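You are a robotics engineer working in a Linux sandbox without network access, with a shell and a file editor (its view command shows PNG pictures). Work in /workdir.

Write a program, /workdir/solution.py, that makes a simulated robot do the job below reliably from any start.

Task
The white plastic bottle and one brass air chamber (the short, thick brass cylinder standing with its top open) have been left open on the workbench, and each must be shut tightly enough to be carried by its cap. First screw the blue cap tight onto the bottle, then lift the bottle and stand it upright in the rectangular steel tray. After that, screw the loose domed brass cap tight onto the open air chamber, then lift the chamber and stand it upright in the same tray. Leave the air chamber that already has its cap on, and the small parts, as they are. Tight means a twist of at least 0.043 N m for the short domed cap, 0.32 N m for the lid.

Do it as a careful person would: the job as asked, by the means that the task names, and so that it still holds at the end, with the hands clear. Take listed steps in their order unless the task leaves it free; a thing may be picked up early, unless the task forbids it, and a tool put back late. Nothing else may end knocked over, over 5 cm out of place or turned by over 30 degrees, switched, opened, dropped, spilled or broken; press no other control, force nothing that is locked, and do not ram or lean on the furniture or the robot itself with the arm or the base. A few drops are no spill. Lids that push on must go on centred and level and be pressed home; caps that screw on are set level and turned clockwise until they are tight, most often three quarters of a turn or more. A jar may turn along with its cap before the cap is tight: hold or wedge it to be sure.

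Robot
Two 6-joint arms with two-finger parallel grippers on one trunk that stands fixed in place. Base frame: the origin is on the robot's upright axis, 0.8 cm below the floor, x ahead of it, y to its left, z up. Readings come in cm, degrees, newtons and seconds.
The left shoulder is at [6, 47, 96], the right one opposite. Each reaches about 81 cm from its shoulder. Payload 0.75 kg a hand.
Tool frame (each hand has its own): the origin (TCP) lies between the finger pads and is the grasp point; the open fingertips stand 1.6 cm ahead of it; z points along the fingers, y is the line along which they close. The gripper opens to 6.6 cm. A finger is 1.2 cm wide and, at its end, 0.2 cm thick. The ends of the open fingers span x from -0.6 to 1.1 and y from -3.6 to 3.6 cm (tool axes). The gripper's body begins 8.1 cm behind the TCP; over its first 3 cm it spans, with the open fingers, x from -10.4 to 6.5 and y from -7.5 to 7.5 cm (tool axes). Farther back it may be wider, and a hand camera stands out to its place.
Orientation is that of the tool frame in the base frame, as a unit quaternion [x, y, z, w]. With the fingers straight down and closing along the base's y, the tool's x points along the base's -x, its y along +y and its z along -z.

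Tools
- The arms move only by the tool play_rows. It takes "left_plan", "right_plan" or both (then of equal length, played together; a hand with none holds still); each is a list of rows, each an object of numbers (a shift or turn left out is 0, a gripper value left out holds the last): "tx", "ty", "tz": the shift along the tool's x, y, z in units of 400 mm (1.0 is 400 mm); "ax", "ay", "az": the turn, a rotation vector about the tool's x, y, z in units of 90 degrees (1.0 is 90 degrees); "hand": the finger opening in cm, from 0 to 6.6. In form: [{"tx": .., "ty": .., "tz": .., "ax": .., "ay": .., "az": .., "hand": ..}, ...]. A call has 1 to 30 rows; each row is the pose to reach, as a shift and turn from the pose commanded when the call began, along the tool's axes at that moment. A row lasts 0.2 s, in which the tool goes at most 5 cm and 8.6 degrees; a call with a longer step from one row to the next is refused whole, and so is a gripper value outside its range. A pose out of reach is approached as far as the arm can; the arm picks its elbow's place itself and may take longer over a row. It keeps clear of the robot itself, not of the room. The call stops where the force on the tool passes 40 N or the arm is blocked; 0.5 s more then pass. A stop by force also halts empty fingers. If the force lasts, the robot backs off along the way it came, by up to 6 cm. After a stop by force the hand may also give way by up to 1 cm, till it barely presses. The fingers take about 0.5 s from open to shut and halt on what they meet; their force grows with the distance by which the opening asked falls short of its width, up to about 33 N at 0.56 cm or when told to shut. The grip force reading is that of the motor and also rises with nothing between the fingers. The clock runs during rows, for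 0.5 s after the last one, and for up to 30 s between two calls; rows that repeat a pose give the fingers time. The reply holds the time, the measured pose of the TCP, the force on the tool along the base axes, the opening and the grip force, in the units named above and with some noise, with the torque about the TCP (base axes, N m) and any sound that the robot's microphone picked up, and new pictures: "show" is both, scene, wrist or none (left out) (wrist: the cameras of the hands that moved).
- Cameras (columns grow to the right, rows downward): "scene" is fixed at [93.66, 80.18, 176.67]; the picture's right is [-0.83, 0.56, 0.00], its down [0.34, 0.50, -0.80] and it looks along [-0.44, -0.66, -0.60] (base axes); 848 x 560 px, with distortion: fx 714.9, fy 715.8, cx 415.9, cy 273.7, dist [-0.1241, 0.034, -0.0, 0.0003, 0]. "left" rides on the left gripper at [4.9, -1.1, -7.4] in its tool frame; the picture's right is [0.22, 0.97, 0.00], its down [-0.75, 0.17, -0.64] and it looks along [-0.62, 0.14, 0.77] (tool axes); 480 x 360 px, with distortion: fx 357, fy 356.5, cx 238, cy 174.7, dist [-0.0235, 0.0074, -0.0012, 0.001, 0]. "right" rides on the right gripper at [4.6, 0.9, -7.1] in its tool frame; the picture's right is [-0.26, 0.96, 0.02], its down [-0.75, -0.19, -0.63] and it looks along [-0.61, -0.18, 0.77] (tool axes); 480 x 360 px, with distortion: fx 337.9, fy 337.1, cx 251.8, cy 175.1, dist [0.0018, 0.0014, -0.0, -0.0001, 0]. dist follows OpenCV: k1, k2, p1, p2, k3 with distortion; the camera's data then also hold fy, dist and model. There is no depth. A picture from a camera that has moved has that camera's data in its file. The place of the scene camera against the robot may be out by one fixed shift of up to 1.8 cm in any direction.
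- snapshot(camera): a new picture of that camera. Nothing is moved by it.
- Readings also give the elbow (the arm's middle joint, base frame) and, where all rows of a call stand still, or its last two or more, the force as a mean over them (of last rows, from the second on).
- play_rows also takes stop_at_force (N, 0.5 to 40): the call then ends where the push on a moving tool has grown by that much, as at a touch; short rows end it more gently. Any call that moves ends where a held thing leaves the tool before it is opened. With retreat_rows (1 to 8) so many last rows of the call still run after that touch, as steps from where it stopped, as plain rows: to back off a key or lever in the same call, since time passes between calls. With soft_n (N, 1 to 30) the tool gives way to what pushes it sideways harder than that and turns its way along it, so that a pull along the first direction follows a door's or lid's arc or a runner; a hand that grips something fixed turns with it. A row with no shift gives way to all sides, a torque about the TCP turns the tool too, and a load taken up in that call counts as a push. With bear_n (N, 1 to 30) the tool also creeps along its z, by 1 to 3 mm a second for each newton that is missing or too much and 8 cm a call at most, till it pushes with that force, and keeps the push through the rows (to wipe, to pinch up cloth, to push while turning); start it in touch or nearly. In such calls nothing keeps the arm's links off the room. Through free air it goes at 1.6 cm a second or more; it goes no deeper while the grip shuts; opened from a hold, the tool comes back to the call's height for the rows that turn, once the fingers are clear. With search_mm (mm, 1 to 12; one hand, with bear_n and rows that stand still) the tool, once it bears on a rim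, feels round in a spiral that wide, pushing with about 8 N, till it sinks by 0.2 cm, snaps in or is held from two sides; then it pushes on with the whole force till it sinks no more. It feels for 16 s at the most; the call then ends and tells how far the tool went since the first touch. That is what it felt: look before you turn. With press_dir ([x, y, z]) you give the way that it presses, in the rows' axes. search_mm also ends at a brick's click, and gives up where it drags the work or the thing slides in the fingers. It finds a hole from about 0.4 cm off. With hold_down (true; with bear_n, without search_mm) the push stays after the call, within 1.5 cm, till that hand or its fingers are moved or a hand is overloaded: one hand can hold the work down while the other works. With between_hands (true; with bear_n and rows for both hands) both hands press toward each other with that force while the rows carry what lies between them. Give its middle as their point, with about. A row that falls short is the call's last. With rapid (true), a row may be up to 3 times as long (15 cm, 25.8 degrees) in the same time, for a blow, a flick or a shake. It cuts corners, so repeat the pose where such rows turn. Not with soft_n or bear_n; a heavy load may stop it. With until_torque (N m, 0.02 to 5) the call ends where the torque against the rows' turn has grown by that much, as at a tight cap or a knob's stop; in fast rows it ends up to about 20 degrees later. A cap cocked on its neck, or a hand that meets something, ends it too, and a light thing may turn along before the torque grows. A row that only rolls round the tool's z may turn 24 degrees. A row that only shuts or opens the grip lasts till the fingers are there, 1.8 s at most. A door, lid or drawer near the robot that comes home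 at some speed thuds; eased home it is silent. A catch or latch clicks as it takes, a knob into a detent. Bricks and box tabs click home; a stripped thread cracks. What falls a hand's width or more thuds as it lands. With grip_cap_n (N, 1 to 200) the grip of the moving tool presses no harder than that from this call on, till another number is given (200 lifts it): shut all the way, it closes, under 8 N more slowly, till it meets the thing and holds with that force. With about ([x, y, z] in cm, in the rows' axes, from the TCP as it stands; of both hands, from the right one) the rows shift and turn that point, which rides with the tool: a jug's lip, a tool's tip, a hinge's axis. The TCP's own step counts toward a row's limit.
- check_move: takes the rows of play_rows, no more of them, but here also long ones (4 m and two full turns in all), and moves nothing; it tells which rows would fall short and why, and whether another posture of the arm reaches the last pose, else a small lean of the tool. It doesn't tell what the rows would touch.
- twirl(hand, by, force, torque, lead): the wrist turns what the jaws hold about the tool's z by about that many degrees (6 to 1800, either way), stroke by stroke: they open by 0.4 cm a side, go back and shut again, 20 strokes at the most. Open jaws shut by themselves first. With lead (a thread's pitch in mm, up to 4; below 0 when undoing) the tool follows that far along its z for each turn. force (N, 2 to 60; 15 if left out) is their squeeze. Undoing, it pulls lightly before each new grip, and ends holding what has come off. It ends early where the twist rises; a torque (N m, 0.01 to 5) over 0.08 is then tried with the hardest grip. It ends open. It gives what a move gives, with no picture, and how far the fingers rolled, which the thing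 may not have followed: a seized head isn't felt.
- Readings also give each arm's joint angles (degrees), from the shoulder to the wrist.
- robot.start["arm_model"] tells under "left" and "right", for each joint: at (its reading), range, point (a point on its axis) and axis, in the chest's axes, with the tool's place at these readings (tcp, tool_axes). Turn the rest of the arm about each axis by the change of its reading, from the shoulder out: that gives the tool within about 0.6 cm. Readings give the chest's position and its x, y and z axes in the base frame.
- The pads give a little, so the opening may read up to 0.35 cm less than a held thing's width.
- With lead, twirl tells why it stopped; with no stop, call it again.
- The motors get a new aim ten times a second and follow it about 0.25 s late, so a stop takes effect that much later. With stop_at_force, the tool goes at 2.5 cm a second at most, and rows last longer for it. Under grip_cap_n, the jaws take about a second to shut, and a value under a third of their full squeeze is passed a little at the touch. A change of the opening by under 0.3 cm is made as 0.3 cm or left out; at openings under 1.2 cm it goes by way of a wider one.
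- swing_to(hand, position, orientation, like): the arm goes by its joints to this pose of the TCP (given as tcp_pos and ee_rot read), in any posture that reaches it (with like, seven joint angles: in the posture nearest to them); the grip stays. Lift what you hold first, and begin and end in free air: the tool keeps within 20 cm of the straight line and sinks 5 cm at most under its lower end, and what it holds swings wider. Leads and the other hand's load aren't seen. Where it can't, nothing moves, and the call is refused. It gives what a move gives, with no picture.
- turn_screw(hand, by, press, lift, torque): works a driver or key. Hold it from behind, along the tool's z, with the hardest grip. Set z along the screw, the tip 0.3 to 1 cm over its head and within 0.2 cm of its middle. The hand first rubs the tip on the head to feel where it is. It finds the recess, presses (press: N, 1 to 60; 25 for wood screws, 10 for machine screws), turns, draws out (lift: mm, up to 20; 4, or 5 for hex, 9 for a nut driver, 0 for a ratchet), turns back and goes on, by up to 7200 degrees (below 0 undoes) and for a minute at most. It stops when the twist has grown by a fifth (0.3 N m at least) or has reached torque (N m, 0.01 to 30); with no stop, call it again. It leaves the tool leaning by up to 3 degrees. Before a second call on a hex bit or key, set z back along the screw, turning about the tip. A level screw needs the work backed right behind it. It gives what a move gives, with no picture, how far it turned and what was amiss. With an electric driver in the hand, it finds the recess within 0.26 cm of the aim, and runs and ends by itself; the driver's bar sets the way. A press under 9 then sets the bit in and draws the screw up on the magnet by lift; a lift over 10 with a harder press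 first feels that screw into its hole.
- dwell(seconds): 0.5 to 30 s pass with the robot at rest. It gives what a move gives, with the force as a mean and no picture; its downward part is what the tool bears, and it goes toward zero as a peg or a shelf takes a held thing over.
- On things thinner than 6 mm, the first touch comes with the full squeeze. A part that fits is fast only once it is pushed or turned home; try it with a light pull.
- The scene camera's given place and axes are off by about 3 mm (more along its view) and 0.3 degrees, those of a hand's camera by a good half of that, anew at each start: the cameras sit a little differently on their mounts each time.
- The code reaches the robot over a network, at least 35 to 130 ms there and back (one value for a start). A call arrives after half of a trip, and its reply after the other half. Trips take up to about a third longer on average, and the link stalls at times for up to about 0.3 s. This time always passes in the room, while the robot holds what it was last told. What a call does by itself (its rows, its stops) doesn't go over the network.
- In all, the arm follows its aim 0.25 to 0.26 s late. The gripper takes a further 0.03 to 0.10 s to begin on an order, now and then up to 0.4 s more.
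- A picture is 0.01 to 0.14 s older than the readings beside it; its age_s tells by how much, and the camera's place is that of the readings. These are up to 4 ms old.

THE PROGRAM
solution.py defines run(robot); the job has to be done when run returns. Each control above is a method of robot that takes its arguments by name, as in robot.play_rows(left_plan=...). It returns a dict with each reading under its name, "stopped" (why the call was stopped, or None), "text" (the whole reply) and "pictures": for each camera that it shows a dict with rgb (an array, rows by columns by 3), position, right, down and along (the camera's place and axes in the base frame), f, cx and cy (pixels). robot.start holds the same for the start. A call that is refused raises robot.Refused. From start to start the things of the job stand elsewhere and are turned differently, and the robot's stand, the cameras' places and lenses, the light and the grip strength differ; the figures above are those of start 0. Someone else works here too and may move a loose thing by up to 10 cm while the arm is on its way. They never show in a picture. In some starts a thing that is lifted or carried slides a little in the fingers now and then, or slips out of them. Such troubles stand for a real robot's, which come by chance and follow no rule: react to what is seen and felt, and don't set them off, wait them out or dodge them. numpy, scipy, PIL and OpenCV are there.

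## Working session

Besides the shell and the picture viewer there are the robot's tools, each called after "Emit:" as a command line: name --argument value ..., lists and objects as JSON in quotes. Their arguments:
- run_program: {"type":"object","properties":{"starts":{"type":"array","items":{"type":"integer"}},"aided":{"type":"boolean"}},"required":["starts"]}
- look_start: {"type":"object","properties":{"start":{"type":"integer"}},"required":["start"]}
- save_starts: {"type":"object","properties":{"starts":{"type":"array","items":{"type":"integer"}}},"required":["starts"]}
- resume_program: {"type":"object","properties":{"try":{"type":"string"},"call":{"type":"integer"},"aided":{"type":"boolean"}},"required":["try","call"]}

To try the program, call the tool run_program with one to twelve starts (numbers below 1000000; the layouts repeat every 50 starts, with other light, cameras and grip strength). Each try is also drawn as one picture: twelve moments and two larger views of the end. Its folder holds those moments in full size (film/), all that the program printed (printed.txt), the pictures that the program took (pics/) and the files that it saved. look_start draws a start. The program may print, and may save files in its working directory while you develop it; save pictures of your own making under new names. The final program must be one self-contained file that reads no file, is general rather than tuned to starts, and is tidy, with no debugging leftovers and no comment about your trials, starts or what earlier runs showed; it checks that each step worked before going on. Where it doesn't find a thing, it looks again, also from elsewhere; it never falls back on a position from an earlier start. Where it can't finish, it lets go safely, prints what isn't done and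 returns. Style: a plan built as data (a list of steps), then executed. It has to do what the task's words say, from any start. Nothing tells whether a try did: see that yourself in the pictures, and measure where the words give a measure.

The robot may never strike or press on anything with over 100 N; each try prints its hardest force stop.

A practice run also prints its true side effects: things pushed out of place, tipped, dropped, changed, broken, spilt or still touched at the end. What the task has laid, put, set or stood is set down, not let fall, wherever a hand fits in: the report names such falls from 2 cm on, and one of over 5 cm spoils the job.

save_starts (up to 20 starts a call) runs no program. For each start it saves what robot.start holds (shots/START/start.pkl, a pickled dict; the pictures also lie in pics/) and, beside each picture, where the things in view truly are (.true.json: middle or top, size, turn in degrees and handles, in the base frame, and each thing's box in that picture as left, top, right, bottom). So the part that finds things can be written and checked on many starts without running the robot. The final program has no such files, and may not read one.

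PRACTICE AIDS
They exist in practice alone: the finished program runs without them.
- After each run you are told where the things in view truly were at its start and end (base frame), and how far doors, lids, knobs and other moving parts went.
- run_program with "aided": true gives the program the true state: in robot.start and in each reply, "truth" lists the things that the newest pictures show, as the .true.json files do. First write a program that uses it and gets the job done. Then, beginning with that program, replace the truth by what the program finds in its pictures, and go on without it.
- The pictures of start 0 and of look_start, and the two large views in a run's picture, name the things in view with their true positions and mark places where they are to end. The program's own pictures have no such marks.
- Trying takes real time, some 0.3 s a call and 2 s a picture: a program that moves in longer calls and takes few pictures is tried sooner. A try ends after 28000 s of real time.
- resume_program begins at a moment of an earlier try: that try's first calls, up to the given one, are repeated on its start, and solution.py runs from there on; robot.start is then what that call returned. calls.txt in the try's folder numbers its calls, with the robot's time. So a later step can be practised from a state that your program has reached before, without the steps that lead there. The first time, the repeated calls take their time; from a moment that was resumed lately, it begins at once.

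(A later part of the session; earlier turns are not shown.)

```bash
cd /workdir && cat src/80_job.py
```

```text
# ---------------------------------------------------------------- handling the things

class Grip(NamedTuple):
    side: str
    thing: str
    height: float  # where the pads hold, along the thing's axis from its foot
    depth: float   # how far ahead of the TCP that is
    width: float
    lean: float = 0.0
    yaws: tuple = (0, 30, -30, 60, -60, 90, -90, 120, -120)
    play: float = 0.8  # how far the thing may slide before it has to be gripped anew

    @property
    def gape(self):
        return min(self.width + 2.4, FULL_OPEN)


class Thread(NamedTuple):
    loose: Grip    # the hold on the loose cap
    cap: Grip      # the hold on the cap once it is on its vessel
    shut: Shape
    rests: float   # how high over the vessel's foot the cap's foot rests before it is turned
    pitch: float
    tight: float   # N m asked for
    aim: float     # N m applied, so that the reading's noise leaves no doubt
    nip: float     # degrees for each of the last small twists


WOUND, UNWOUND = 150.0, -150.0  # the wrist roll at the end and at the start of a stroke
HOVER = 7.0                     # how far back a hand looks before it goes in
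CARRY = 2.0                     # how high over the bench things are carried
HOLD_OUT = 5.5                  # how high the chamber is held for the other hand to fit under it
ASKEW = (0, -15, 15, -30, 30)
CROSSWISE = (90, -90)
QUARTER_TURN = (-40, 50)        # the leans between which a fallen thing is righted

BOTTLE_BODY = Grip("right", "bottle", 10.3, 0.0, 6.4, 85, ASKEW)
CHAMBER_BODY = Grip("right", "chamber", 2.3, 0.5, 3.0, 88, ASKEW)
CHAMBER_CARRY = Grip("right", "chamber", 3.3, 0.8, 3.0, 35, ASKEW, play=2.2)
LID_THREAD = Thread(Grip("left", "lid", 0.95, 1.0, 3.2), Grip("left", "bottle", 16.6, 1.0, 3.2, yaws=(-UNWOUND,)),
                    SHUT_BOTTLE, rests=15.8, pitch=0.3, tight=0.32, aim=0.48, nip=3.0)
DOME_THREAD = Thread(Grip("left", "dome", 1.6, 1.0, 2.7), Grip("left", "chamber", 5.7, 1.0, 2.7, yaws=(90, 60, 30, 0)),
                     SHUT_CHAMBER, rests=4.15, pitch=0.13, tight=0.043, aim=0.16, nip=1.0)


class Job(Cell):
    """The steps of the plan. Each raises Failed where it does not see or feel that it has worked."""

    def grasp(self, grip, foot, yaw):
        """The tool's pose for a grip, with the fingertips kept off the bench."""
        tool = self.arms[grip.side].toward(foot + grip.height * UP, grip.lean, yaw) @ shift(z=-grip.depth)
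        return shift(z=max(self.floor(foot) + 0.3 - fingertip_height(tool), 0)) @ tool

    def best_yaw(self, grip, foot, spare=0.0):
        """The first yaw in which a grip has reach and room with the thing standing at `foot`, or None."""
        arm, best, most, reach = self.arms[grip.side], None, 0.2 + spare, REACH + 2 * spare
        busy, rods = self.other(arm).grip and not self.other(arm).holds(grip.thing), None
        for yaw in grip.yaws:
            postures = [arm.chain.solve(self.grasp(grip, foot, yaw) @ shift(z=-back), reach) for back in (0, 3)]
            if most < 2.0 and all(q is not None and abs(q[4]) > 12 for q in postures):
                rods = self.obstacles(busy and arm, grip.thing) if rods is None else rods
                room = min(self.clearance(arm.balls(q, grip.gape), rods) for q in postures)
                if room > most + 0.05:
                    best, most = yaw, room
        return best

    def allows(self, needs):
        """A test of places: whether each (grip, height over the place) has room and reach to spare there."""
        return lambda point: all(self.best_yaw(grip, point + rise * UP, 1.2) is not None for grip, rise in needs)

    def spot(self, thing, *wishes, near=None, ignoring=None):
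        """The free place on the bench nearest to a thing that passes all tests of the first wish that can be met."""
        shape, here = self.shapes[thing], np.r_[self.foot(thing)[:2], self.level]
        size = shape.radius if self.is_upright(thing) else max(shape.radius, shape.height / 2)
        points = np.r_[[here], grid(WORK_AREA[0] + (0, 10), WORK_AREA[1] - 10, 1.5, self.level).reshape(-1, 3)]
        gaps = np.minimum(cdist(points[:, :2], self.obstacles(None, thing, ignoring)[:, :2]).min(1) - 1.0,
                          self.bench.depth(points))
        gaps[0] += np.inf if self.foot(thing)[2] < self.level + 0.7 else 0
        points = points[(gaps > size + 1.5) & (self.floor(points) == self.level)]
        points = points[np.argsort(np.linalg.norm(points - (here if near is None else near), axis=1))]
        for tests, point in itertools.product(wishes, points):
            if all(test(point) for test in tests):
                return point
        raise Failed(f"there is no free place for the {shape.name}")

    def gripped_foot(self, grip):
        """Where the foot would be if the thing stood upright under the place that is gripped."""
        return carry(self.pose(grip.thing), grip.height * UP) - grip.height * UP

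    def take(self, *grips):
        """Go in to a thing with the first grip that has room, looking again at each stop; returns the arm."""
        for grip in grips:
            arm = self.arms[grip.side]
            if arm.grip == grip:
                return arm
            if (yaw := self.best_yaw(grip, self.gripped_foot(grip))) is not None and not arm.grip:
                break
        else:
            raise Failed(f"no hand has room to grip the {self.shapes[grips[0].thing].name}")

        def goal(back, first=self.pose(grip.thing)):
            veer = wrap(2 * (bearing(self.pose(grip.thing)[:3, 2]) - bearing(first[:3, 2]))) / 2
            return self.grasp(grip, self.gripped_foot(grip), yaw + veer * is_lying(first)) @ shift(z=-back)

        if not self.other(arm).grip:
            self.park(self.other(arm).side)
        arm.set_opening(grip.gape)
        self.travel(arm, arm.chain.forward(arm.chain.carried(arm.solve(goal(0)), goal(HOVER)[:3, 3])))
        for back, near in ((3.0, (0.2, 0.07, 0.3)), (0.0, (0.1, 0.07, 0.15))):
            self.sight(arm, grip.thing, loose=self.other(arm).holds(grip.thing))
            arm.glide(goal(back), 0.7)
            arm.settle(goal(back), near)
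        self.close(grip)
        return arm

    def close(self, grip):
        arm, pose = self.arms[grip.side], self.pose(grip.thing)
        arm.set_opening(0.0)
        held = inverse(arm.tool()) @ pose
        arm.grip, arm.held = grip, shift(y=-carry(held, grip.height * UP)[1]) @ held
        if not -0.65 < arm.opening() - grip.width < 0.15:
            self.let_go(grip.side)
            raise Failed(f"the fingers did not close on the {self.shapes[grip.thing].name}")

    def check_hold(self, arm, arrived=False):
        """Feel that the thing is still held, and see how it sits; the bottle is too near to the camera for that."""
        grip, name = arm.grip, self.shapes[arm.grip.thing].name
        if arm.has_lost_hold():
            raise Failed(f"the {name} slipped out of the fingers")
        if grip.thing != "bottle" and not self.sees_in_hand(arm):
            raise Failed(f"the {name} is not seen in the fingers")
        if carry(inverse(arm.held), grip.depth * UP)[2] > grip.height + grip.play and not arrived:
            raise Failed(f"the {name} slid in the fingers")

    def lift(self, side):
        arm = self.arms[side]
        foot = self.foot(arm.grip.thing)
        goal = shift(z=max(self.floor(foot) + CARRY - foot[2], 0)) @ arm.tool()
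        arm.glide(goal, 0.7)
        arm.settle(goal, (0.4, 0.4, 0.4), 2.0)
        self.check_hold(arm)

    def carry_over(self, arm, point, height=CARRY):
        """Carry what is held to `height` over a point, leaning so that it can be set down there."""
        grip, shape, point = arm.grip, self.shapes[arm.grip.thing], point + height * UP
        askew = wrap(4 * (bearing(-arm.held[[2, 0], 2]) - grip.lean)) / 4
        grip = grip._replace(lean=grip.lean + askew * (abs(askew) > 7))

        def pose(yaw):
            tool = arm.toward(point, grip.lean, yaw)
            return shift(*point - shape.underside(tool @ arm.held)) @ tool

        yaw = self.best_yaw(grip, np.r_[point[:2], carry(pose(0), grip.depth * UP)[2] - grip.height])
        if yaw is None:
            raise Failed(f"there is no room for the {shape.name}")
        self.travel(arm, pose(yaw))
        arm.settle(pose(yaw), (0.3, 0.3, 0.3))

    def rest(self, thing):
        """Note that a thing rests on the bench or in the tray."""
        foot, axis = self.foot(thing), self.pose(thing)[:3, 2]
        tip = 90 * round(angle_between(axis, UP) / 90)
        self.note(thing, shift(*foot[:2], self.floor(foot)) @ self.shapes[thing].stance(bearing(axis), tip))

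    def set_down(self, side):
        """Lower what is held until it bears on the bench or the tray."""
        arm = self.arms[side]
        thing, floor = arm.grip.thing, self.floor(self.foot(arm.grip.thing))
        arm.glide(shift(z=floor + 0.1 - min(self.foot(thing)[2], fingertip_height(arm.tool()))) @ arm.tool(), 0.5)
        arm.bear(3)
        miss = self.foot(thing)[2] - floor
        self.rest(thing)
        if abs(miss) > 1.2:
            raise Failed(f"the {self.shapes[thing].name} came to rest {miss:.1f} cm off its height")

    def let_go(self, side):
        """Open the fingers and draw them clear; they leave the bottle by way of its narrow neck."""
        arm = self.arms[side]
        grip, tool = arm.grip, arm.tool()
        self.note(grip.thing, self.pose(grip.thing))
        arm.set_opening(grip.gape)
        arm.grip = None
        if grip == BOTTLE_BODY:
            tool = shift(z=4.0) @ tool
            arm.glide(tool, 0.6)
        arm.glide(arm.chain.forward(arm.chain.carried(arm.posture(), carry(tool, (0, 0, -6.0)))))

    def move(self, grips, point):
        """Set a thing down at a point unless it is there; the right hand stays on the bottle."""
        if np.linalg.norm(self.foot(grips[0].thing) - point) > 0.8:
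            arm = self.take(*grips)
            self.lift(arm.side)
            self.carry_over(arm, point)
            self.check_hold(arm, arrived=True)
            self.set_down(arm.side)
            if arm.grip != BOTTLE_BODY:
                self.let_go(arm.side)

    def bring(self, grip, needs, *tests):
        """Stand a small thing where the needed grips reach it, fetching it with a leaning hand if it is far."""
        grips = [grip._replace(side=side, lean=lean, yaws=ASKEW + (60, -60, 90, -90))
                 for side in self.arms for lean in (0, 15, 25, 35)]
        foot = self.foot(grip.thing)
        grips.sort(key=lambda each: not self.allows([(each, 0), (each, CARRY)])(foot))
        usable = [(each, 0) for each in grips if self.best_yaw(each, foot) is not None]
        self.move(grips, self.spot(grip.thing, [*tests, self.allows(needs + usable[:1])]))

    def stand_up(self, grip):
        """Put a fallen thing back on its foot by quarter turns, laying it crosswise to the arm in between."""
        thing, shape = grip.thing, self.shapes[grip.thing]
        for _ in range(6):
            if self.is_upright(thing):
                return
            grips, lying, low = [], is_lying(self.pose(thing)), min(shape.radius - grip.height, 0) + 0.8
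            height = grip.height if lying else shape.height - grip.height
            for lean, (side, arm) in itertools.product((QUARTER_TURN[0], 0, 20, 35), self.arms.items()):
                along = bearing(self.pose(thing)[:3, 2]) - bearing(self.foot(thing) - arm.chain.shoulder)
                yaws = (along, along + 180)[:1 + (lean >= 0)] if lying else CROSSWISE + ASKEW
                grips.append(Grip(side, thing, height, min(grip.depth, 0.7), grip.width, lean, yaws))
            arm = self.take(*grips)
            self.lift(arm.side)
            turns = self.allows([(arm.grip._replace(lean=lean, yaws=(yaw,)), low)
                                 for lean in QUARTER_TURN for yaw in CROSSWISE])
            point = self.spot(thing, [lambda each: self.bench.depth(each) > 7, turns], [turns])
            rights = arm.grip.lean < 0 and (hand_pose(point, 0, QUARTER_TURN[1]) @ arm.held)[2, 2] > -0.5
            arm.grip = arm.grip._replace(lean=QUARTER_TURN[1] if rights else arm.grip.lean, yaws=CROSSWISE)
            self.carry_over(arm, point)
            self.check_hold(arm, arrived=True)
            self.set_down(arm.side)
            self.let_go(arm.side)
            if self.is_upright(thing):
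                self.survey()
        raise Failed(f"the {shape.name} could not be stood up")

    def arrange(self):
        """Hold the bottle where the left hand reaches over it, with the blue cap well aside from the right hand."""
        def apart(bottle, lid, distance):
            hand = np.linspace(bottle, bottle + 20 * unit(self.right.chain.shoulder - bottle), 8)
            return np.linalg.norm((hand - lid)[:, :2], axis=1).min() > distance

        held, capped = self.allows([(BOTTLE_BODY, 0)]), self.allows([(LID_THREAD.cap, 0.5)])
        aside = functools.partial(apart, lid=self.foot("lid"), distance=15)
        self.take(BOTTLE_BODY)
        stand = self.spot("bottle", [aside, capped, held], [aside, held])
        self.move([BOTTLE_BODY], stand)
        if not capped(stand):
            stand = self.spot("bottle", [capped, held], ignoring="lid")
        self.bring(LID_THREAD.loose, [(LID_THREAD.loose, 0)], functools.partial(apart, stand, distance=14))
        self.park("left")
        self.move([BOTTLE_BODY], stand)

    def measure_mouth(self, vessel):
        """Look into the open vessel in the posture in which it will be capped, as the cap will hide its mouth."""
        above = carry(self.pose(vessel), (self.shapes[vessel].height + 4.0) * UP)
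        self.travel(self.left, pose := self.left.toward(above, 0, -UNWOUND) @ shift(x=0.7))
        self.left.settle(pose, (0.4, 0.4, 0.5), 2.0)
        self.sight(self.left, vessel, loose=self.right.holds(vessel))

    def set_on(self, thread):
        """Set the held cap level on its vessel's mouth, feeling for it where it does not sit down at once."""
        arm, cap, vessel = self.left, thread.loose.thing, thread.cap.thing
        mouth = carry(self.pose(vessel), self.shapes[vessel].height * UP)
        sunk = thread.rests - self.shapes[vessel].height

        def goal(height):
            tool = arm.toward(mouth, 0, -UNWOUND)
            return shift(*mouth + height * UP - (tool @ arm.held)[:3, 3]) @ tool

        def sits():
            return abs(self.pose(cap)[2, 3] - mouth[2] - sunk) < 0.55

        self.travel(arm, goal(2.0))
        for _ in range(3):
            self.check_hold(arm)
            self.confirm(arm, vessel)
            if not self.is_upright(cap):
                raise Failed(f"the {self.shapes[cap].name} is tilted in the fingers")
            arm.glide(goal(0.3), 0.4)
            arm.settle(goal(0.3), (0.06, 0.06, 0.2))
            arm.glide(goal(sunk), 0.3)
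            arm.bear(4)
            if not sits():
                arm.bear(6, search_mm=5)
            if sits():
                return
            arm.glide(goal(2.0))
        raise Failed(f"the {self.shapes[cap].name} did not sit down on the mouth")

    def start_thread(self, thread):
        """Give the cap its first stroke; one that binds early is cocked, and is backed off again."""
        arm, cap, vessel = self.left, thread.loose.thing, thread.cap.thing
        arm.roll(WOUND - arm.joints()[5], 10, bear_n=4, until_torque=max(0.15, thread.tight))
        if arm.joints()[5] < UNWOUND + 150:
            arm.roll(UNWOUND - 15 - arm.joints()[5], 10)
            arm.glide(shift(z=3.0) @ arm.tool(), 0.4)
            raise Failed(f"the {self.shapes[cap].name} bound on its thread")
        if not self.right.holds(vessel) and self.sees(vessel, self.look(arm)):
            if np.linalg.norm((self.foot(vessel) - self.foot(cap))[:2]) > 0.8:
                raise Failed(f"the {self.shapes[cap].name} slid off the mouth")
        del self.poses[cap]
        self.shapes[vessel] = thread.shut
        arm.grip, arm.held = thread.cap, inverse(arm.tool()) @ self.pose(vessel)

    def regrip(self, grip):
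        """Open a little, roll back for a new stroke and grip again."""
        arm, aloft = self.left, self.right.holds(grip.thing)
        if not aloft:
            self.rest(grip.thing)
        arm.set_opening(grip.gape)
        arm.grip = None
        arm.roll(UNWOUND - arm.joints()[5], 20)
        if not aloft:
            self.sight(arm, grip.thing)
        arm.settle(self.grasp(grip, self.gripped_foot(grip), -UNWOUND), (0.1, 0.1, 0.15))
        self.close(grip)

    def run_down(self, thread, strokes):
        """Spin the cap down its thread while the bench holds the vessel."""
        for _ in range(strokes):
            self.regrip(thread.cap)
            if self.left.roll(WOUND - self.left.joints()[5], 10, bear_n=3, until_torque=0.15):
                break
        self.regrip(thread.cap)

    def twist(self):
        """The twist between the two hands, as both of them read it."""
        return (self.left.reading("moment")[2] - self.right.reading("moment")[2]) / 2

    def tighten(self, thread):
        """Turn the cap against the other hand until the twist between them shows it to be tight."""
        arm = self.left
        for _ in range(12):
            if arm.joints()[5] > WOUND - 50:
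                self.regrip(thread.cap)
            stroke = WOUND - arm.joints()[5]
            if not arm.roll(stroke, 6, thread.pitch * stroke / 360, until_torque=max(0.1, thread.tight)):
                continue
            twists = [0.0]
            while len(twists) < 14 and arm.joints()[5] < WOUND + 18 and np.mean(twists[-2:]) < thread.aim:
                arm.check(arm.play([row([0, 0, 0, 0, 0, thread.nip])]))
                twists.append(self.twist())
            if np.mean(twists[-2:]) > (thread.tight + thread.aim) / 2:
                print(f"{thread.shut.name}: tight at {np.mean(twists[-2:]):.2f} N m")
                self.tight.add(thread.cap.thing)
                return
        raise Failed(f"the cap of the {thread.shut.name} did not come tight")

    def hold_out(self):
        """Hold the chamber where the right hand can come in from the side and, if possible, fetch it later."""
        both = self.allows([(DOME_THREAD.cap, HOLD_OUT - 3), (CHAMBER_BODY, HOLD_OUT)])
        fetched = self.allows([(CHAMBER_CARRY, 0), (CHAMBER_CARRY, CARRY)])
        self.carry_over(self.left, point := self.spot("chamber", [both, fetched], [both]))
        self.check_hold(self.left)
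        self.carry_over(self.left, point, HOLD_OUT)
        self.check_hold(self.left)

    def berth(self, grip):
        """A corner of the tray: for the bottle the farthest from the arm, else the farthest from the bottle."""
        inset = TRAY.half - self.shapes[grip.thing].radius - (0.6 if grip.thing == "bottle" else 1.0)
        corners = carry(self.pose("tray"), [(*inset * signs, 0) for signs in itertools.product((1, -1), repeat=2)])
        corners[:, 2] = self.level + TRAY_FLOOR
        away = self.right.chain.shoulder if grip.thing == "bottle" else self.foot("bottle")
        for corner in sorted(corners, key=lambda corner: -np.linalg.norm(corner - away)):
            if np.linalg.norm(corner - away) > 6 and self.best_yaw(grip, corner) is not None:
                return corner
        raise Failed("the hand has no room at the tray")

    def up_to_tray(self):
        """Carry what the right hand holds low to the tray's side, and see that it has not slid on the way."""
        arm, thing, tray = self.right, self.right.grip.thing, self.foot("tray")
        way = self.foot(thing) - tray
        if np.linalg.norm(way) > 20:
            point = self.spot(thing, [self.allows([(arm.grip, CARRY)])], near=tray + 12 * unit(way))
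            self.carry_over(arm, point, TRAY.height + 0.4)
        if thing == "bottle":
            self.inspect(self.left, thing, loose=True)
        self.check_hold(arm)

    def into_tray(self):
        """Stand what the right hand holds in the tray, with a last look at the tray before it goes down."""
        arm, tray = self.right, self.pose("tray")
        self.carry_over(arm, corner := self.berth(arm.grip), TRAY.height + 1.0)
        self.check_hold(arm, arrived=True)
        self.inspect(self.left, "tray")
        if np.linalg.norm(carry(self.pose("tray") @ inverse(tray), corner) - corner) > 0.6:
            self.carry_over(arm, self.berth(arm.grip), TRAY.height + 1.0)
        self.set_down("right")

    def check_in_tray(self, *vessels):
        """See that the vessels stand upright on the tray's floor."""
        self.inspect(self.right, "tray")
        for vessel in vessels:
            self.inspect(self.right, vessel, loose=True)
            if not self.is_in_tray(vessel):
                raise Failed(f"the {self.shapes[vessel].name} does not stand upright in the tray")

    def put_away(self, side):
        """Set what a hand bears down at the nearest free place."""
        arm = self.arms[side]
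        thing = arm.grip.thing
        aloft = self.foot(thing)[2] > self.floor(self.foot(thing)) + 0.4
        supported = self.other(arm).holds(thing) and not self.other(arm).has_lost_hold()
        if aloft and not supported and arm.opening() > 1.0:
            if thing != "bottle":
                self.sees_in_hand(arm)
            self.carry_over(arm, self.spot(thing, [self.allows([(arm.grip, CARRY)])]))
            self.set_down(side)

    def rise(self, side):
        """Take a hand straight up, over whatever may have come to stand round it."""
        arm = self.arms[side]
        above = np.r_[arm.tool()[:2, 3], self.level + 27]
        if arm.tool()[2, 3] < above[2] - 4:
            self.travel(arm, arm.chain.forward(arm.chain.carried(arm.posture(), above)))

    def leave(self):
        """Set down what is still held and take the hands away."""
        sides = sorted(self.arms, key=lambda side: self.arms[side].grip != CHAMBER_BODY)
        steps = [(step, side) for side in sides if self.arms[side].grip for step in (self.put_away, self.let_go)]
        for step, side in steps + [(step, side) for side in self.arms for step in (self.rise, self.park)]:
            try:
                step(side)
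            except Failed as failure:
                print(f"while taking the hands away: {failure}")
```

```bash
cd /workdir && cat src/90_plan.py src/20_geometry.py src/30_camera.py src/40_calib.py; cat t_sv.py
```

```text
# ---------------------------------------------------------------- the plan

class Stage(NamedTuple):
    aim: str
    reached: tuple  # a test of the job's state, with its arguments
    steps: list


ROOM_TO_TURN = [(DOME_THREAD.cap._replace(yaws=(yaw,)), 0.5) for yaw in (150, 60, -30, -120)]

PLAN = [
    Stage("set the blue cap on the bottle", (Job.is_capped, "bottle"), [
        (Job.stand_up, BOTTLE_BODY),
        (Job.stand_up, LID_THREAD.loose),
        (Job.arrange,),
        (Job.measure_mouth, "bottle"),
        (Job.take, LID_THREAD.loose),
        (Job.lift, "left"),
        (Job.set_on, LID_THREAD),
        (Job.start_thread, LID_THREAD)]),
    Stage("screw the blue cap tight", (Job.is_tight, "bottle"), [
        (Job.take, BOTTLE_BODY),
        (Job.take, LID_THREAD.cap),
        (Job.tighten, LID_THREAD),
        (Job.let_go, "left"),
        (Job.park, "left")]),
    Stage("stand the bottle in the tray", (Job.is_in_tray, "bottle"), [
        (Job.stand_up, BOTTLE_BODY),
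        (Job.take, BOTTLE_BODY),
        (Job.lift, "right"),
        (Job.up_to_tray,),
        (Job.into_tray,),
        (Job.park, "left"),
        (Job.let_go, "right"),
        (Job.check_in_tray, "bottle"),
        (Job.park, "right")]),
    Stage("set the domed cap on the air chamber", (Job.is_capped, "chamber"), [
        (Job.stand_up, CHAMBER_CARRY),
        (Job.stand_up, DOME_THREAD.loose),
        (Job.bring, CHAMBER_CARRY, ROOM_TO_TURN),
        (Job.bring, DOME_THREAD.loose, [(DOME_THREAD.loose, 0)]),
        (Job.measure_mouth, "chamber"),
        (Job.take, DOME_THREAD.loose),
        (Job.lift, "left"),
        (Job.set_on, DOME_THREAD),
        (Job.start_thread, DOME_THREAD),
        (Job.run_down, DOME_THREAD, 5)]),
    Stage("screw the domed cap tight", (Job.is_tight, "chamber"), [
        (Job.stand_up, CHAMBER_CARRY),
        (Job.take, DOME_THREAD.cap),
        (Job.lift, "left"),
        (Job.hold_out,),
        (Job.take, CHAMBER_BODY),
        (Job.tighten, DOME_THREAD),
        (Job.let_go, "right"),
        (Job.set_down, "left"),
        (Job.let_go, "left")]),
    Stage("stand the air chamber in the tray", (Job.is_in_tray, "chamber"), [
        (Job.stand_up, CHAMBER_CARRY),
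        (Job.bring, CHAMBER_CARRY, [(CHAMBER_CARRY, 0)]),
        (Job.take, CHAMBER_CARRY),
        (Job.lift, "right"),
        (Job.up_to_tray,),
        (Job.into_tray,),
        (Job.park, "left"),
        (Job.let_go, "right"),
        (Job.check_in_tray, "chamber", "bottle")]),
]
ROUNDS = 14
REPEATS = 4  # how often in a row the same thing may go wrong


def perform(job, step, *arguments):
    return step(job, *arguments)


def stages_left(job):
    return [stage for stage in PLAN if not perform(job, *stage.reached)]


def run(robot):
    """Look, and work through the stages that are left; after a failed step, put things down and look anew."""
    job, failures = Job(robot), []
    while len(failures) < ROUNDS and (len(failures) < REPEATS or len(set(failures[-REPEATS:])) > 1):
        try:
            job.survey()
            for stage in stages_left(job):
                for step in stage.steps:
                    perform(job, *step)
            return
        except Failed as failure:
            print(failure)
            failures.append(str(failure))
        finally:
            job.leave()
    print("not done: " + "; ".join(stage.aim for stage in stages_left(job) or PLAN[-1:]))
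# ---------------------------------------------------------------- geometry

UP = np.array([0.0, 0.0, 1.0])
REACH = 2.5  # how far an arm stays short of its full stretch, where its joints' friction reads as a great force


def unit(vector):
    return vector / np.maximum(np.linalg.norm(vector, axis=-1, keepdims=True), 1e-9)


def shift(x=0.0, y=0.0, z=0.0):
    pose = np.eye(4)
    pose[:3, 3] = x, y, z
    return pose


def turn(x=0.0, y=0.0, z=0.0):
    pose = np.eye(4)
    pose[:3, :3] = cv2.Rodrigues(np.radians(np.array([x, y, z], float)))[0]
    return pose


def screw(vector):
    """The pose made of a shift vector[:3] and a rotation vector vector[3:]."""
    return shift(*vector[:3]) @ turn(*vector[3:])


def unscrew(pose):
    return np.r_[pose[:3, 3], Rotation.from_matrix(pose[:3, :3]).as_rotvec(degrees=True)]


def inverse(pose):
    return np.linalg.inv(pose)


def carry(pose, points):
    return np.asarray(points) @ pose[:3, :3].T + pose[:3, 3]


def hand_pose(position, heading, lean=0.0):
    """Fingers down, leaning by `lean` toward `heading`, which is also where the camera looks."""
    return shift(*position) @ turn(z=heading) @ turn(y=180.0 - lean)


def bearing(vector):
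    return np.degrees(np.arctan2(vector[1], vector[0]))


def wrap(angle):
    return (angle + 180.0) % 360.0 - 180.0


def angle_between(a, b):
    return np.degrees(np.arccos(np.clip(unit(a) @ unit(b), -1.0, 1.0)))


def is_lying(pose):
    return abs(pose[2, 2]) < 0.5


def robust_fit(residuals, start, spread, scale, rounds=3, centre=0.0):
    """Gauss-Newton with a Cauchy loss of width `scale` and a Gaussian prior on the unknowns."""
    x, spread = np.array(start, float), np.asarray(spread, float)
    for _ in range(rounds):
        r = residuals(x) / scale
        slopes = np.stack([(residuals(x + 1e-3 * d) / scale - r) / 1e-3 for d in np.diag(spread)], 1)
        weighted = slopes.T / (1.0 + r * r)
        x -= spread * np.linalg.solve(weighted @ slopes + np.eye(len(x)), weighted @ r + (x - centre) / spread)
    return x


class Chain:
    """One arm's six joints: waist, shoulder, elbow, forearm roll, wrist pitch and wrist roll."""

    USED = [0, 1, 3, 4, 5, 6]

    def __init__(self, model, chest):
        points = np.array(model["point"] + [model["tcp"]])
        self.shoulder = points[1] + chest
        self.upper, self.fore, self.hand = np.linalg.norm(np.diff(points[[1, 3, 5, 7]], axis=0), axis=1)
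        self.crook = angle_between(points[5] - points[3], points[3] - points[1]) - model["at"][3]
        mirror = np.sign(model["axis"][0][2])
        self.signs = np.array([mirror, 1, 1, mirror, 1, mirror])
        self.low, self.high = np.array(model["range"])[self.USED].T

    def from_reading(self, angles):
        return np.array(angles)[self.USED] * self.signs

    def to_reading(self, joints):
        return np.insert(joints * self.signs, 2, 0.0).tolist()

    def links(self, q):
        """Frames at the shoulder, the elbow, the wrist and the tool."""
        shoulder = shift(*self.shoulder) @ turn(z=q[0]) @ turn(y=q[1])
        elbow = shoulder @ turn(y=-self.crook) @ shift(z=self.upper) @ turn(y=q[2] + self.crook)
        wrist = elbow @ shift(z=self.fore) @ turn(z=q[3]) @ turn(y=q[4])
        return shoulder, elbow, wrist, wrist @ turn(z=q[5]) @ shift(z=self.hand)

    def forward(self, q):
        return self.links(q)[3]

    def axes(self, q):
        """Each joint's axis and a point on it."""
        shoulder, elbow, wrist, _ = (frame[:3].T for frame in self.links(q))
        return (np.array([UP, shoulder[1], elbow[1], elbow[2], wrist[1], wrist[2]]),
                np.array([shoulder[3], shoulder[3], elbow[3], wrist[3], wrist[3], wrist[3]]))

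    def solve(self, pose, margin=0.0, twist=0.0):
        """Elbow-up joint angles for a tool pose, with the forearm roll near `twist`; None if it is out of reach."""
        wrist = pose[:3, 3] - self.hand * pose[:3, 2] - self.shoulder
        span = np.linalg.norm(wrist)
        if not 12.0 < span < self.upper + self.fore - margin:
            return None
        elbow = np.arccos((span ** 2 - self.upper ** 2 - self.fore ** 2) / (2 * self.upper * self.fore))
        lift = (np.arctan2(np.hypot(*wrist[:2]), wrist[2])
                - np.arctan2(self.fore * np.sin(elbow), self.upper + self.fore * np.cos(elbow)))
        waist, lift, elbow = bearing(wrist), np.degrees(lift) + self.crook, np.degrees(elbow) - self.crook
        rest = turn(y=-lift - elbow) @ turn(z=-waist) @ pose
        twist = twist + wrap(2 * (bearing(rest[:3, 2]) - twist)) / 2
        rest = turn(z=-twist) @ rest
        pitch = bearing(rest[[2, 0], 2])
        q = np.array([waist, lift, elbow, twist, pitch, bearing((turn(y=-pitch) @ rest)[:3, 0])])
        return q if np.all((q > self.low + 2 * margin) & (q < self.high - 2 * margin)) else None

    def is_swing(self, start, end):
        """Whether a move passes near the straight wrist, where it has to be made by the joints."""
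        return start[4] * end[4] < 0 or min(abs(start[4]), abs(end[4])) < 8

    def line(self, start, end, shares):
        """Joint angles at these shares of a move; the tool goes straight unless the move is a swing."""
        first, last = self.forward(start)[:3, 3], self.forward(end)[:3, 3]
        for share in shares:
            q = start + share * (end - start)
            pose = self.forward(q)
            pose[:3, 3] = first + share * (last - first)
            straight = None if self.is_swing(start, end) else self.solve(pose, twist=q[3])
            yield q if straight is None else straight

    def carried(self, q, position):
        """Joint angles with the tool taken, as it leans, to a position, or as far toward it as the arm reaches."""
        pose, outward = self.forward(q), (position - self.shoulder) * [1, 1, 0]
        pose = turn(z=bearing(outward) - bearing(pose[:3, 3] - self.shoulder)) @ pose
        for short in range(30):
            pose[:3, 3] = position - short * unit(outward)
            if (found := self.solve(pose, REACH, q[3])) is not None:
                return found
        return q


# ---------------------------------------------------------------- pictures

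FINE = np.float32(120)  # steps to the unit, in maps that are stored as whole numbers
FULL_OPEN = 6.6
# A finger in the tool frame, y counted from its pad: its three visible edges, and a hull round it.
FINGER_EDGES = np.array([[(0.904, 0.097, 1.594), (1.618, 1.542, -1.856)],
                         [(0.65, -0.05, 1.448), (0.18, -0.055, 1.439)],
                         [(-0.043, -0.05, 1.392), (-1.576, 0.367, -2.924)]])
FINGER_HULL = np.array([(0.92, 0.1, 1.62), (0.92, -0.05, 1.55), (-0.1, -0.06, 1.45),
                        (2.0, 2.3, -3.7), (-2.9, 0.72, -6.6), (-2.5, 2.8, -6.0), (0.0, 3.0, -5.5)])
FINGER_MIDDLE = np.array([0.0, -0.06, 0.0])


def finger_points(points, opening):
    """The points of one finger, placed on both fingers."""
    return np.array([(points + [0, opening / 2, 0]) * [1, side, 1] + FINGER_MIDDLE for side in (1, -1)])


def camera_pose(picture):
    pose = shift(*picture["position"])
    pose[:3, :3] = Rotation.from_matrix(np.column_stack([picture[k] for k in ("right", "down", "along")])).as_matrix()
    return pose


def sample(image, pixels, method=cv2.INTER_LINEAR):
    return cv2.remap(image, np.clip(pixels, -99, 9999).astype(np.float32), None, method)


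class View:
    """A hand camera's picture, with the place that the camera truly had."""

    def __init__(self, arm, picture):
        self.arm, self.joints, self.opening = arm, arm.joints(), arm.opening()
        self.read = camera_pose(picture) @ inverse(arm.mount)
        self.lens = np.array([[picture["f"], 0, picture["cx"]],
                              [0, picture.get("fy", picture["f"]), picture["cy"]], [0, 0, 1]])
        self.distortion = np.array(picture.get("dist", np.zeros(5)), float)
        self.set_image(np.asarray(picture["rgb"]))
        self.place()
        self.mask_fingers()

    def set_image(self, rgb):
        self.rgb, smooth = rgb, cv2.GaussianBlur(rgb.astype(np.float32), (0, 0), 0.8)
        self.slopes = [cv2.Sobel(smooth, -1, *order, scale=FINE / 8).astype(np.int16) for order in ((1, 0), (0, 1))]

    def place(self, play=np.eye(4)):
        self.tool = self.arm.correction(self.joints) @ self.read @ play
        self.pose = self.tool @ screw(self.arm.mount_error) @ self.arm.mount

    def mask_fingers(self):
        self.clear = np.zeros(self.rgb.shape[:2], np.uint8)
        self.clear[3:-3, 3:-3] = 1
        for finger in finger_points(FINGER_HULL, self.opening):
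            self.cover(self.clear, carry(self.tool, finger), 5)

    def cover(self, mask, points, border):
        """Blank out in a mask the convex hull of those of these points that lie ahead of the camera."""
        ahead = points[(points - self.pose[:3, 3]) @ self.pose[:3, 2] > 1.0]
        if len(ahead):
            hull = cv2.convexHull(np.clip(self.project(ahead), -9999, 9999).round().astype(np.int32))
            cv2.fillConvexPoly(mask, hull, 0)
            cv2.polylines(mask, [hull], True, 0, 2 * border)

    def project(self, points):
        local = (points - self.pose[:3, 3]) @ self.pose[:3, :3]
        depth = np.maximum(local[..., 2], 1e-3)
        x, y = local[..., 0] / depth, local[..., 1] / depth
        k1, k2, p1, p2 = self.distortion[:4]
        r2 = np.minimum(x * x + y * y, 1.0)
        gain = 1 + k1 * r2 + k2 * r2 * r2 + 2 * np.clip(p1 * y + p2 * x, -0.01, 0.01)
        return np.stack([self.lens[0, 0] * (x * gain + p2 * r2) + self.lens[0, 2],
                         self.lens[1, 1] * (y * gain + p1 * r2) + self.lens[1, 2]], -1)

    def rays(self, pixels):
        """Unit vectors through these pixels, in the camera's axes."""
        flat = cv2.undistortPoints(np.reshape(pixels, (-1, 1, 2)).astype(float), self.lens, self.distortion)[:, 0]
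        return unit(np.c_[flat, np.ones(len(flat))])

    def seek_edges(self, pixels, normals, polarity, reach):
        """The best edge along each normal, and its strength. Polarity 1: brighter outside, 0: either way."""
        steps = np.arange(-np.ceil(reach) - 0.5, np.ceil(reach) + 0.6, 0.5)
        probes = pixels[:, None] + normals[:, None] * steps[:, None]
        gx, gy = (sample(slope, probes, cv2.INTER_CUBIC) / FINE for slope in self.slopes)
        nx, ny = normals.T[:, :, None, None]
        across, along = gx * nx + gy * ny, gx * ny - gy * nx
        strength = np.sqrt((across ** 2).mean(2)) - 0.7 * np.sqrt((along ** 2).mean(2))
        strength = np.where(across.mean(2) * np.reshape(polarity, (-1, 1)) < 0, 0.0, np.maximum(strength, 0.0))
        before, middle, after = strength[:, :-2], strength[:, 1:-1], strength[:, 2:]
        peaks = middle * (middle >= before) * (middle >= after)
        best = np.arange(len(pixels)), (np.sqrt(peaks) * np.exp(-0.5 * (steps[1:-1] / reach) ** 2)).argmax(1)
        fine = 0.25 * (after - before)[best] / np.maximum((2 * middle - before - after)[best], 1e-6)
        return pixels + normals * (steps[1:-1][best[1]] + np.clip(fine, -0.25, 0.25))[:, None], peaks[best]


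# ---------------------------------------------------------------- calibration of the arms from their own pictures

OFFSET_SPREAD = [1.0, 0.6, 0.6, 3.0, 2.0, 2.5]
SAG_SPREAD = [0.2, 0.3, 0.5, 0.5]
MOUNT_SPREAD = [0.17, 0.15, 0.2, 0.18, 0.18, 0.18]
PLAY_SPREAD = [0.05, 0.05, 0.05, 0.12, 0.12, 0.12]


def fit_mount(arm, views):
    """Find how the camera sits on its bracket from the open fingers' edges; returns their residuals."""
    view = copy.copy(views[0])
    view.set_image(np.median([v.rgb for v in views], axis=0))
    ends = finger_points(FINGER_EDGES, FULL_OPEN).reshape(6, 2, 3)
    points = np.linspace(ends[:, 0], ends[:, 1], 10, axis=1)[:, 1:-1]

    def pixels():
        view.place()
        return view.project(carry(view.tool, points))

    def misses(mount_error=None):
        if mount_error is not None:
            arm.mount_error = mount_error
        return ((pixels().reshape(-1, 2) - edges) * normals).sum(1) * (strength > 1.5)

    for reach in (28, 14, 6, 3):
        lines = pixels()
        outward = unit(lines[:, -1] - lines[:, 0])[:, ::-1] * [1, -1] * np.array([1, -1, -1, -1, 1, 1])[:, None]
        normals = np.repeat(outward, lines.shape[1], axis=0)
        edges, strength = view.seek_edges(lines.reshape(-1, 2), normals, 1, reach)
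        arm.mount_error = robust_fit(misses, arm.mount_error, MOUNT_SPREAD, reach / 3, rounds=5)
    for each in views:
        each.place()
        each.mask_fingers()
    return misses


def match_features(views, per_pair=90):
    """Features seen twice: the two views' numbers and the two rays."""
    sift = cv2.SIFT_create(1200, contrastThreshold=0.006, sigma=1.8, enable_precise_upscale=True)
    found = {}
    for i, view in enumerate(views):
        keys, marks = sift.detectAndCompute(cv2.cvtColor(view.rgb, cv2.COLOR_RGB2GRAY),
                                            cv2.erode(view.clear, np.ones((9, 9))))
        if len(keys) > 10:
            found[i] = view.rays([k.pt for k in keys]), np.sqrt(marks / marks.sum(1, keepdims=True))
    matches = []
    for i, j in itertools.combinations(found, 2):
        distance = np.sqrt(np.maximum(2 - 2 * found[i][1] @ found[j][1].T, 1e-9))
        partner, nearest = distance.argmin(1), np.partition(distance, 1, axis=1)
        ratio = np.where(distance.argmin(0)[partner] == np.arange(len(partner)), nearest[:, 0] / nearest[:, 1], 1)
        matches += [(i, j, found[i][0][k], found[j][0][partner[k]])
                    for k in ratio.argsort()[:per_pair] if ratio[k] < 0.75]
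    if len(matches) < 100:
        raise Failed("the hand cameras show too little to calibrate the arms")
    return [np.array(column) for column in zip(*matches)]


def triangulate(views, matches):
    """For each match: by how many pixels the rays miss, where they meet, and pixels per cm of height."""
    first, second, a, b = matches
    poses = np.array([view.pose for view in views])
    a, b = np.einsum("nij,nj->ni", poses[first, :3, :3], a), np.einsum("nij,nj->ni", poses[second, :3, :3], b)
    base = poses[second, :3, 3] - poses[first, :3, 3]
    na, nb, normal = np.cross(base, a), np.cross(base, b), np.cross(a, b)
    focal, parallax = views[0].lens[0, 0], np.linalg.norm(normal, axis=1) + 1e-6
    miss = focal * (na * b).sum(1) / np.sqrt((na ** 2 + nb ** 2).sum(1) + 1e-9)
    depth = (nb * normal).sum(1) / parallax ** 2
    return miss, poses[first, :3, 3] + a * depth[:, None], focal * parallax / np.maximum(depth, 5.0) * (depth > 5)


def lowest_layer(heights, thickness=0.3):
    """The height of the lowest dense layer of points."""
    heights = np.sort(heights)
    counts = np.searchsorted(heights, heights + thickness) - np.arange(len(heights))
    lowest = heights[np.argmax(counts > 0.45 * counts.max())]
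    first = np.argmax(counts * (heights < lowest + 1.3 * thickness))
    return float(np.median(heights[first:first + counts[first]]))


def calibrate(arms, views):
    """Fit joint offsets, sag and camera mounts so that all pictures agree; returns the bench's height."""
    finger_misses = [fit_mount(arm, [v for v in views if v.arm is arm]) for arm in arms]
    matches = match_features(views)
    spread = (OFFSET_SPREAD + SAG_SPREAD + MOUNT_SPREAD) * len(arms) + [1000.0]
    level = len(spread) - 1
    x, on_bench = np.zeros(len(spread)), 0.0

    def misses(x):
        for arm, part in zip(arms, x[:level].reshape(len(arms), -1)):
            arm.offsets, arm.sag, arm.mount_error = np.split(part, [6, 10])
        for view, play in itertools.zip_longest(views, x[level + 1:].reshape(-1, 6), fillvalue=np.zeros(6)):
            view.place(screw(play))
        miss, points, _ = triangulate(views, matches)
        return np.concatenate([miss, (points[:, 2] - x[level]) * on_bench] + [each() for each in finger_misses])

    for scale in (20, 8, 3, 1.2):
        x = robust_fit(misses, x, spread, scale)
    good = np.abs(misses(x)[:len(matches[0])]) < 4
    matches = [column[good] for column in matches]
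    spread, x = spread + PLAY_SPREAD * len(views), np.r_[x, np.zeros(6 * len(views))]
    for band in (0.0, 0.35, 0.2):
        miss, points, sharpness = triangulate(views, matches)
        x[level] = lowest_layer(points[(np.abs(miss) < 1.5) & (sharpness > 2), 2])
        on_bench = 0.5 * sharpness * (np.abs(points[:, 2] - x[level]) < band)
        x = robust_fit(misses, x, spread, 0.6, rounds=2)
    if np.sum(np.abs(misses(x)[:len(matches[0])]) < 1) < 100:
        raise Failed("the hand cameras' pictures do not agree with each other")
    return x[level]


from offl import *
for a in sys.argv[1:]:
    run,c,names=a.split(':');out=[];lev=pickle.load(open(f'runs/{run}/state.pkl','rb'))[1]
    for n in names:
        F=[f for f in fits(run,(int(c),{'d':DOME,'l':LID,'c':CHAMBER,'C':SHUT_CHAMBER,'b':BOTTLE,'t':TRAY}[n].name)) if f[4] is None]
        sh,g,V,O,lo,p,s=F[0]
        R=sorted([f for tip in (0,90,180)[:len(F)] for f in find_anywhere(sh,tip,lambda p:lev,V,O)],key=lambda f:-f.evidence)
        R=[f for f in R if not any(o.gap(q,sh.middle(f.pose))<.5 for o,q in O if TRAY not in(sh,o))]
        U=[f for f in R if np.linalg.norm(sh.middle(f.pose)-sh.middle(R[0].pose))>3]
        out.append(n+' '+' '.join('%s t%.0f %.2f %.0f'%(sh.middle(f.pose)[:2].round(),angle_between(f.pose[:3,2],UP),*f[1:]) for f in R[:1]+U[:1]))
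    print(run[9:],*out,sep=' | ')
```

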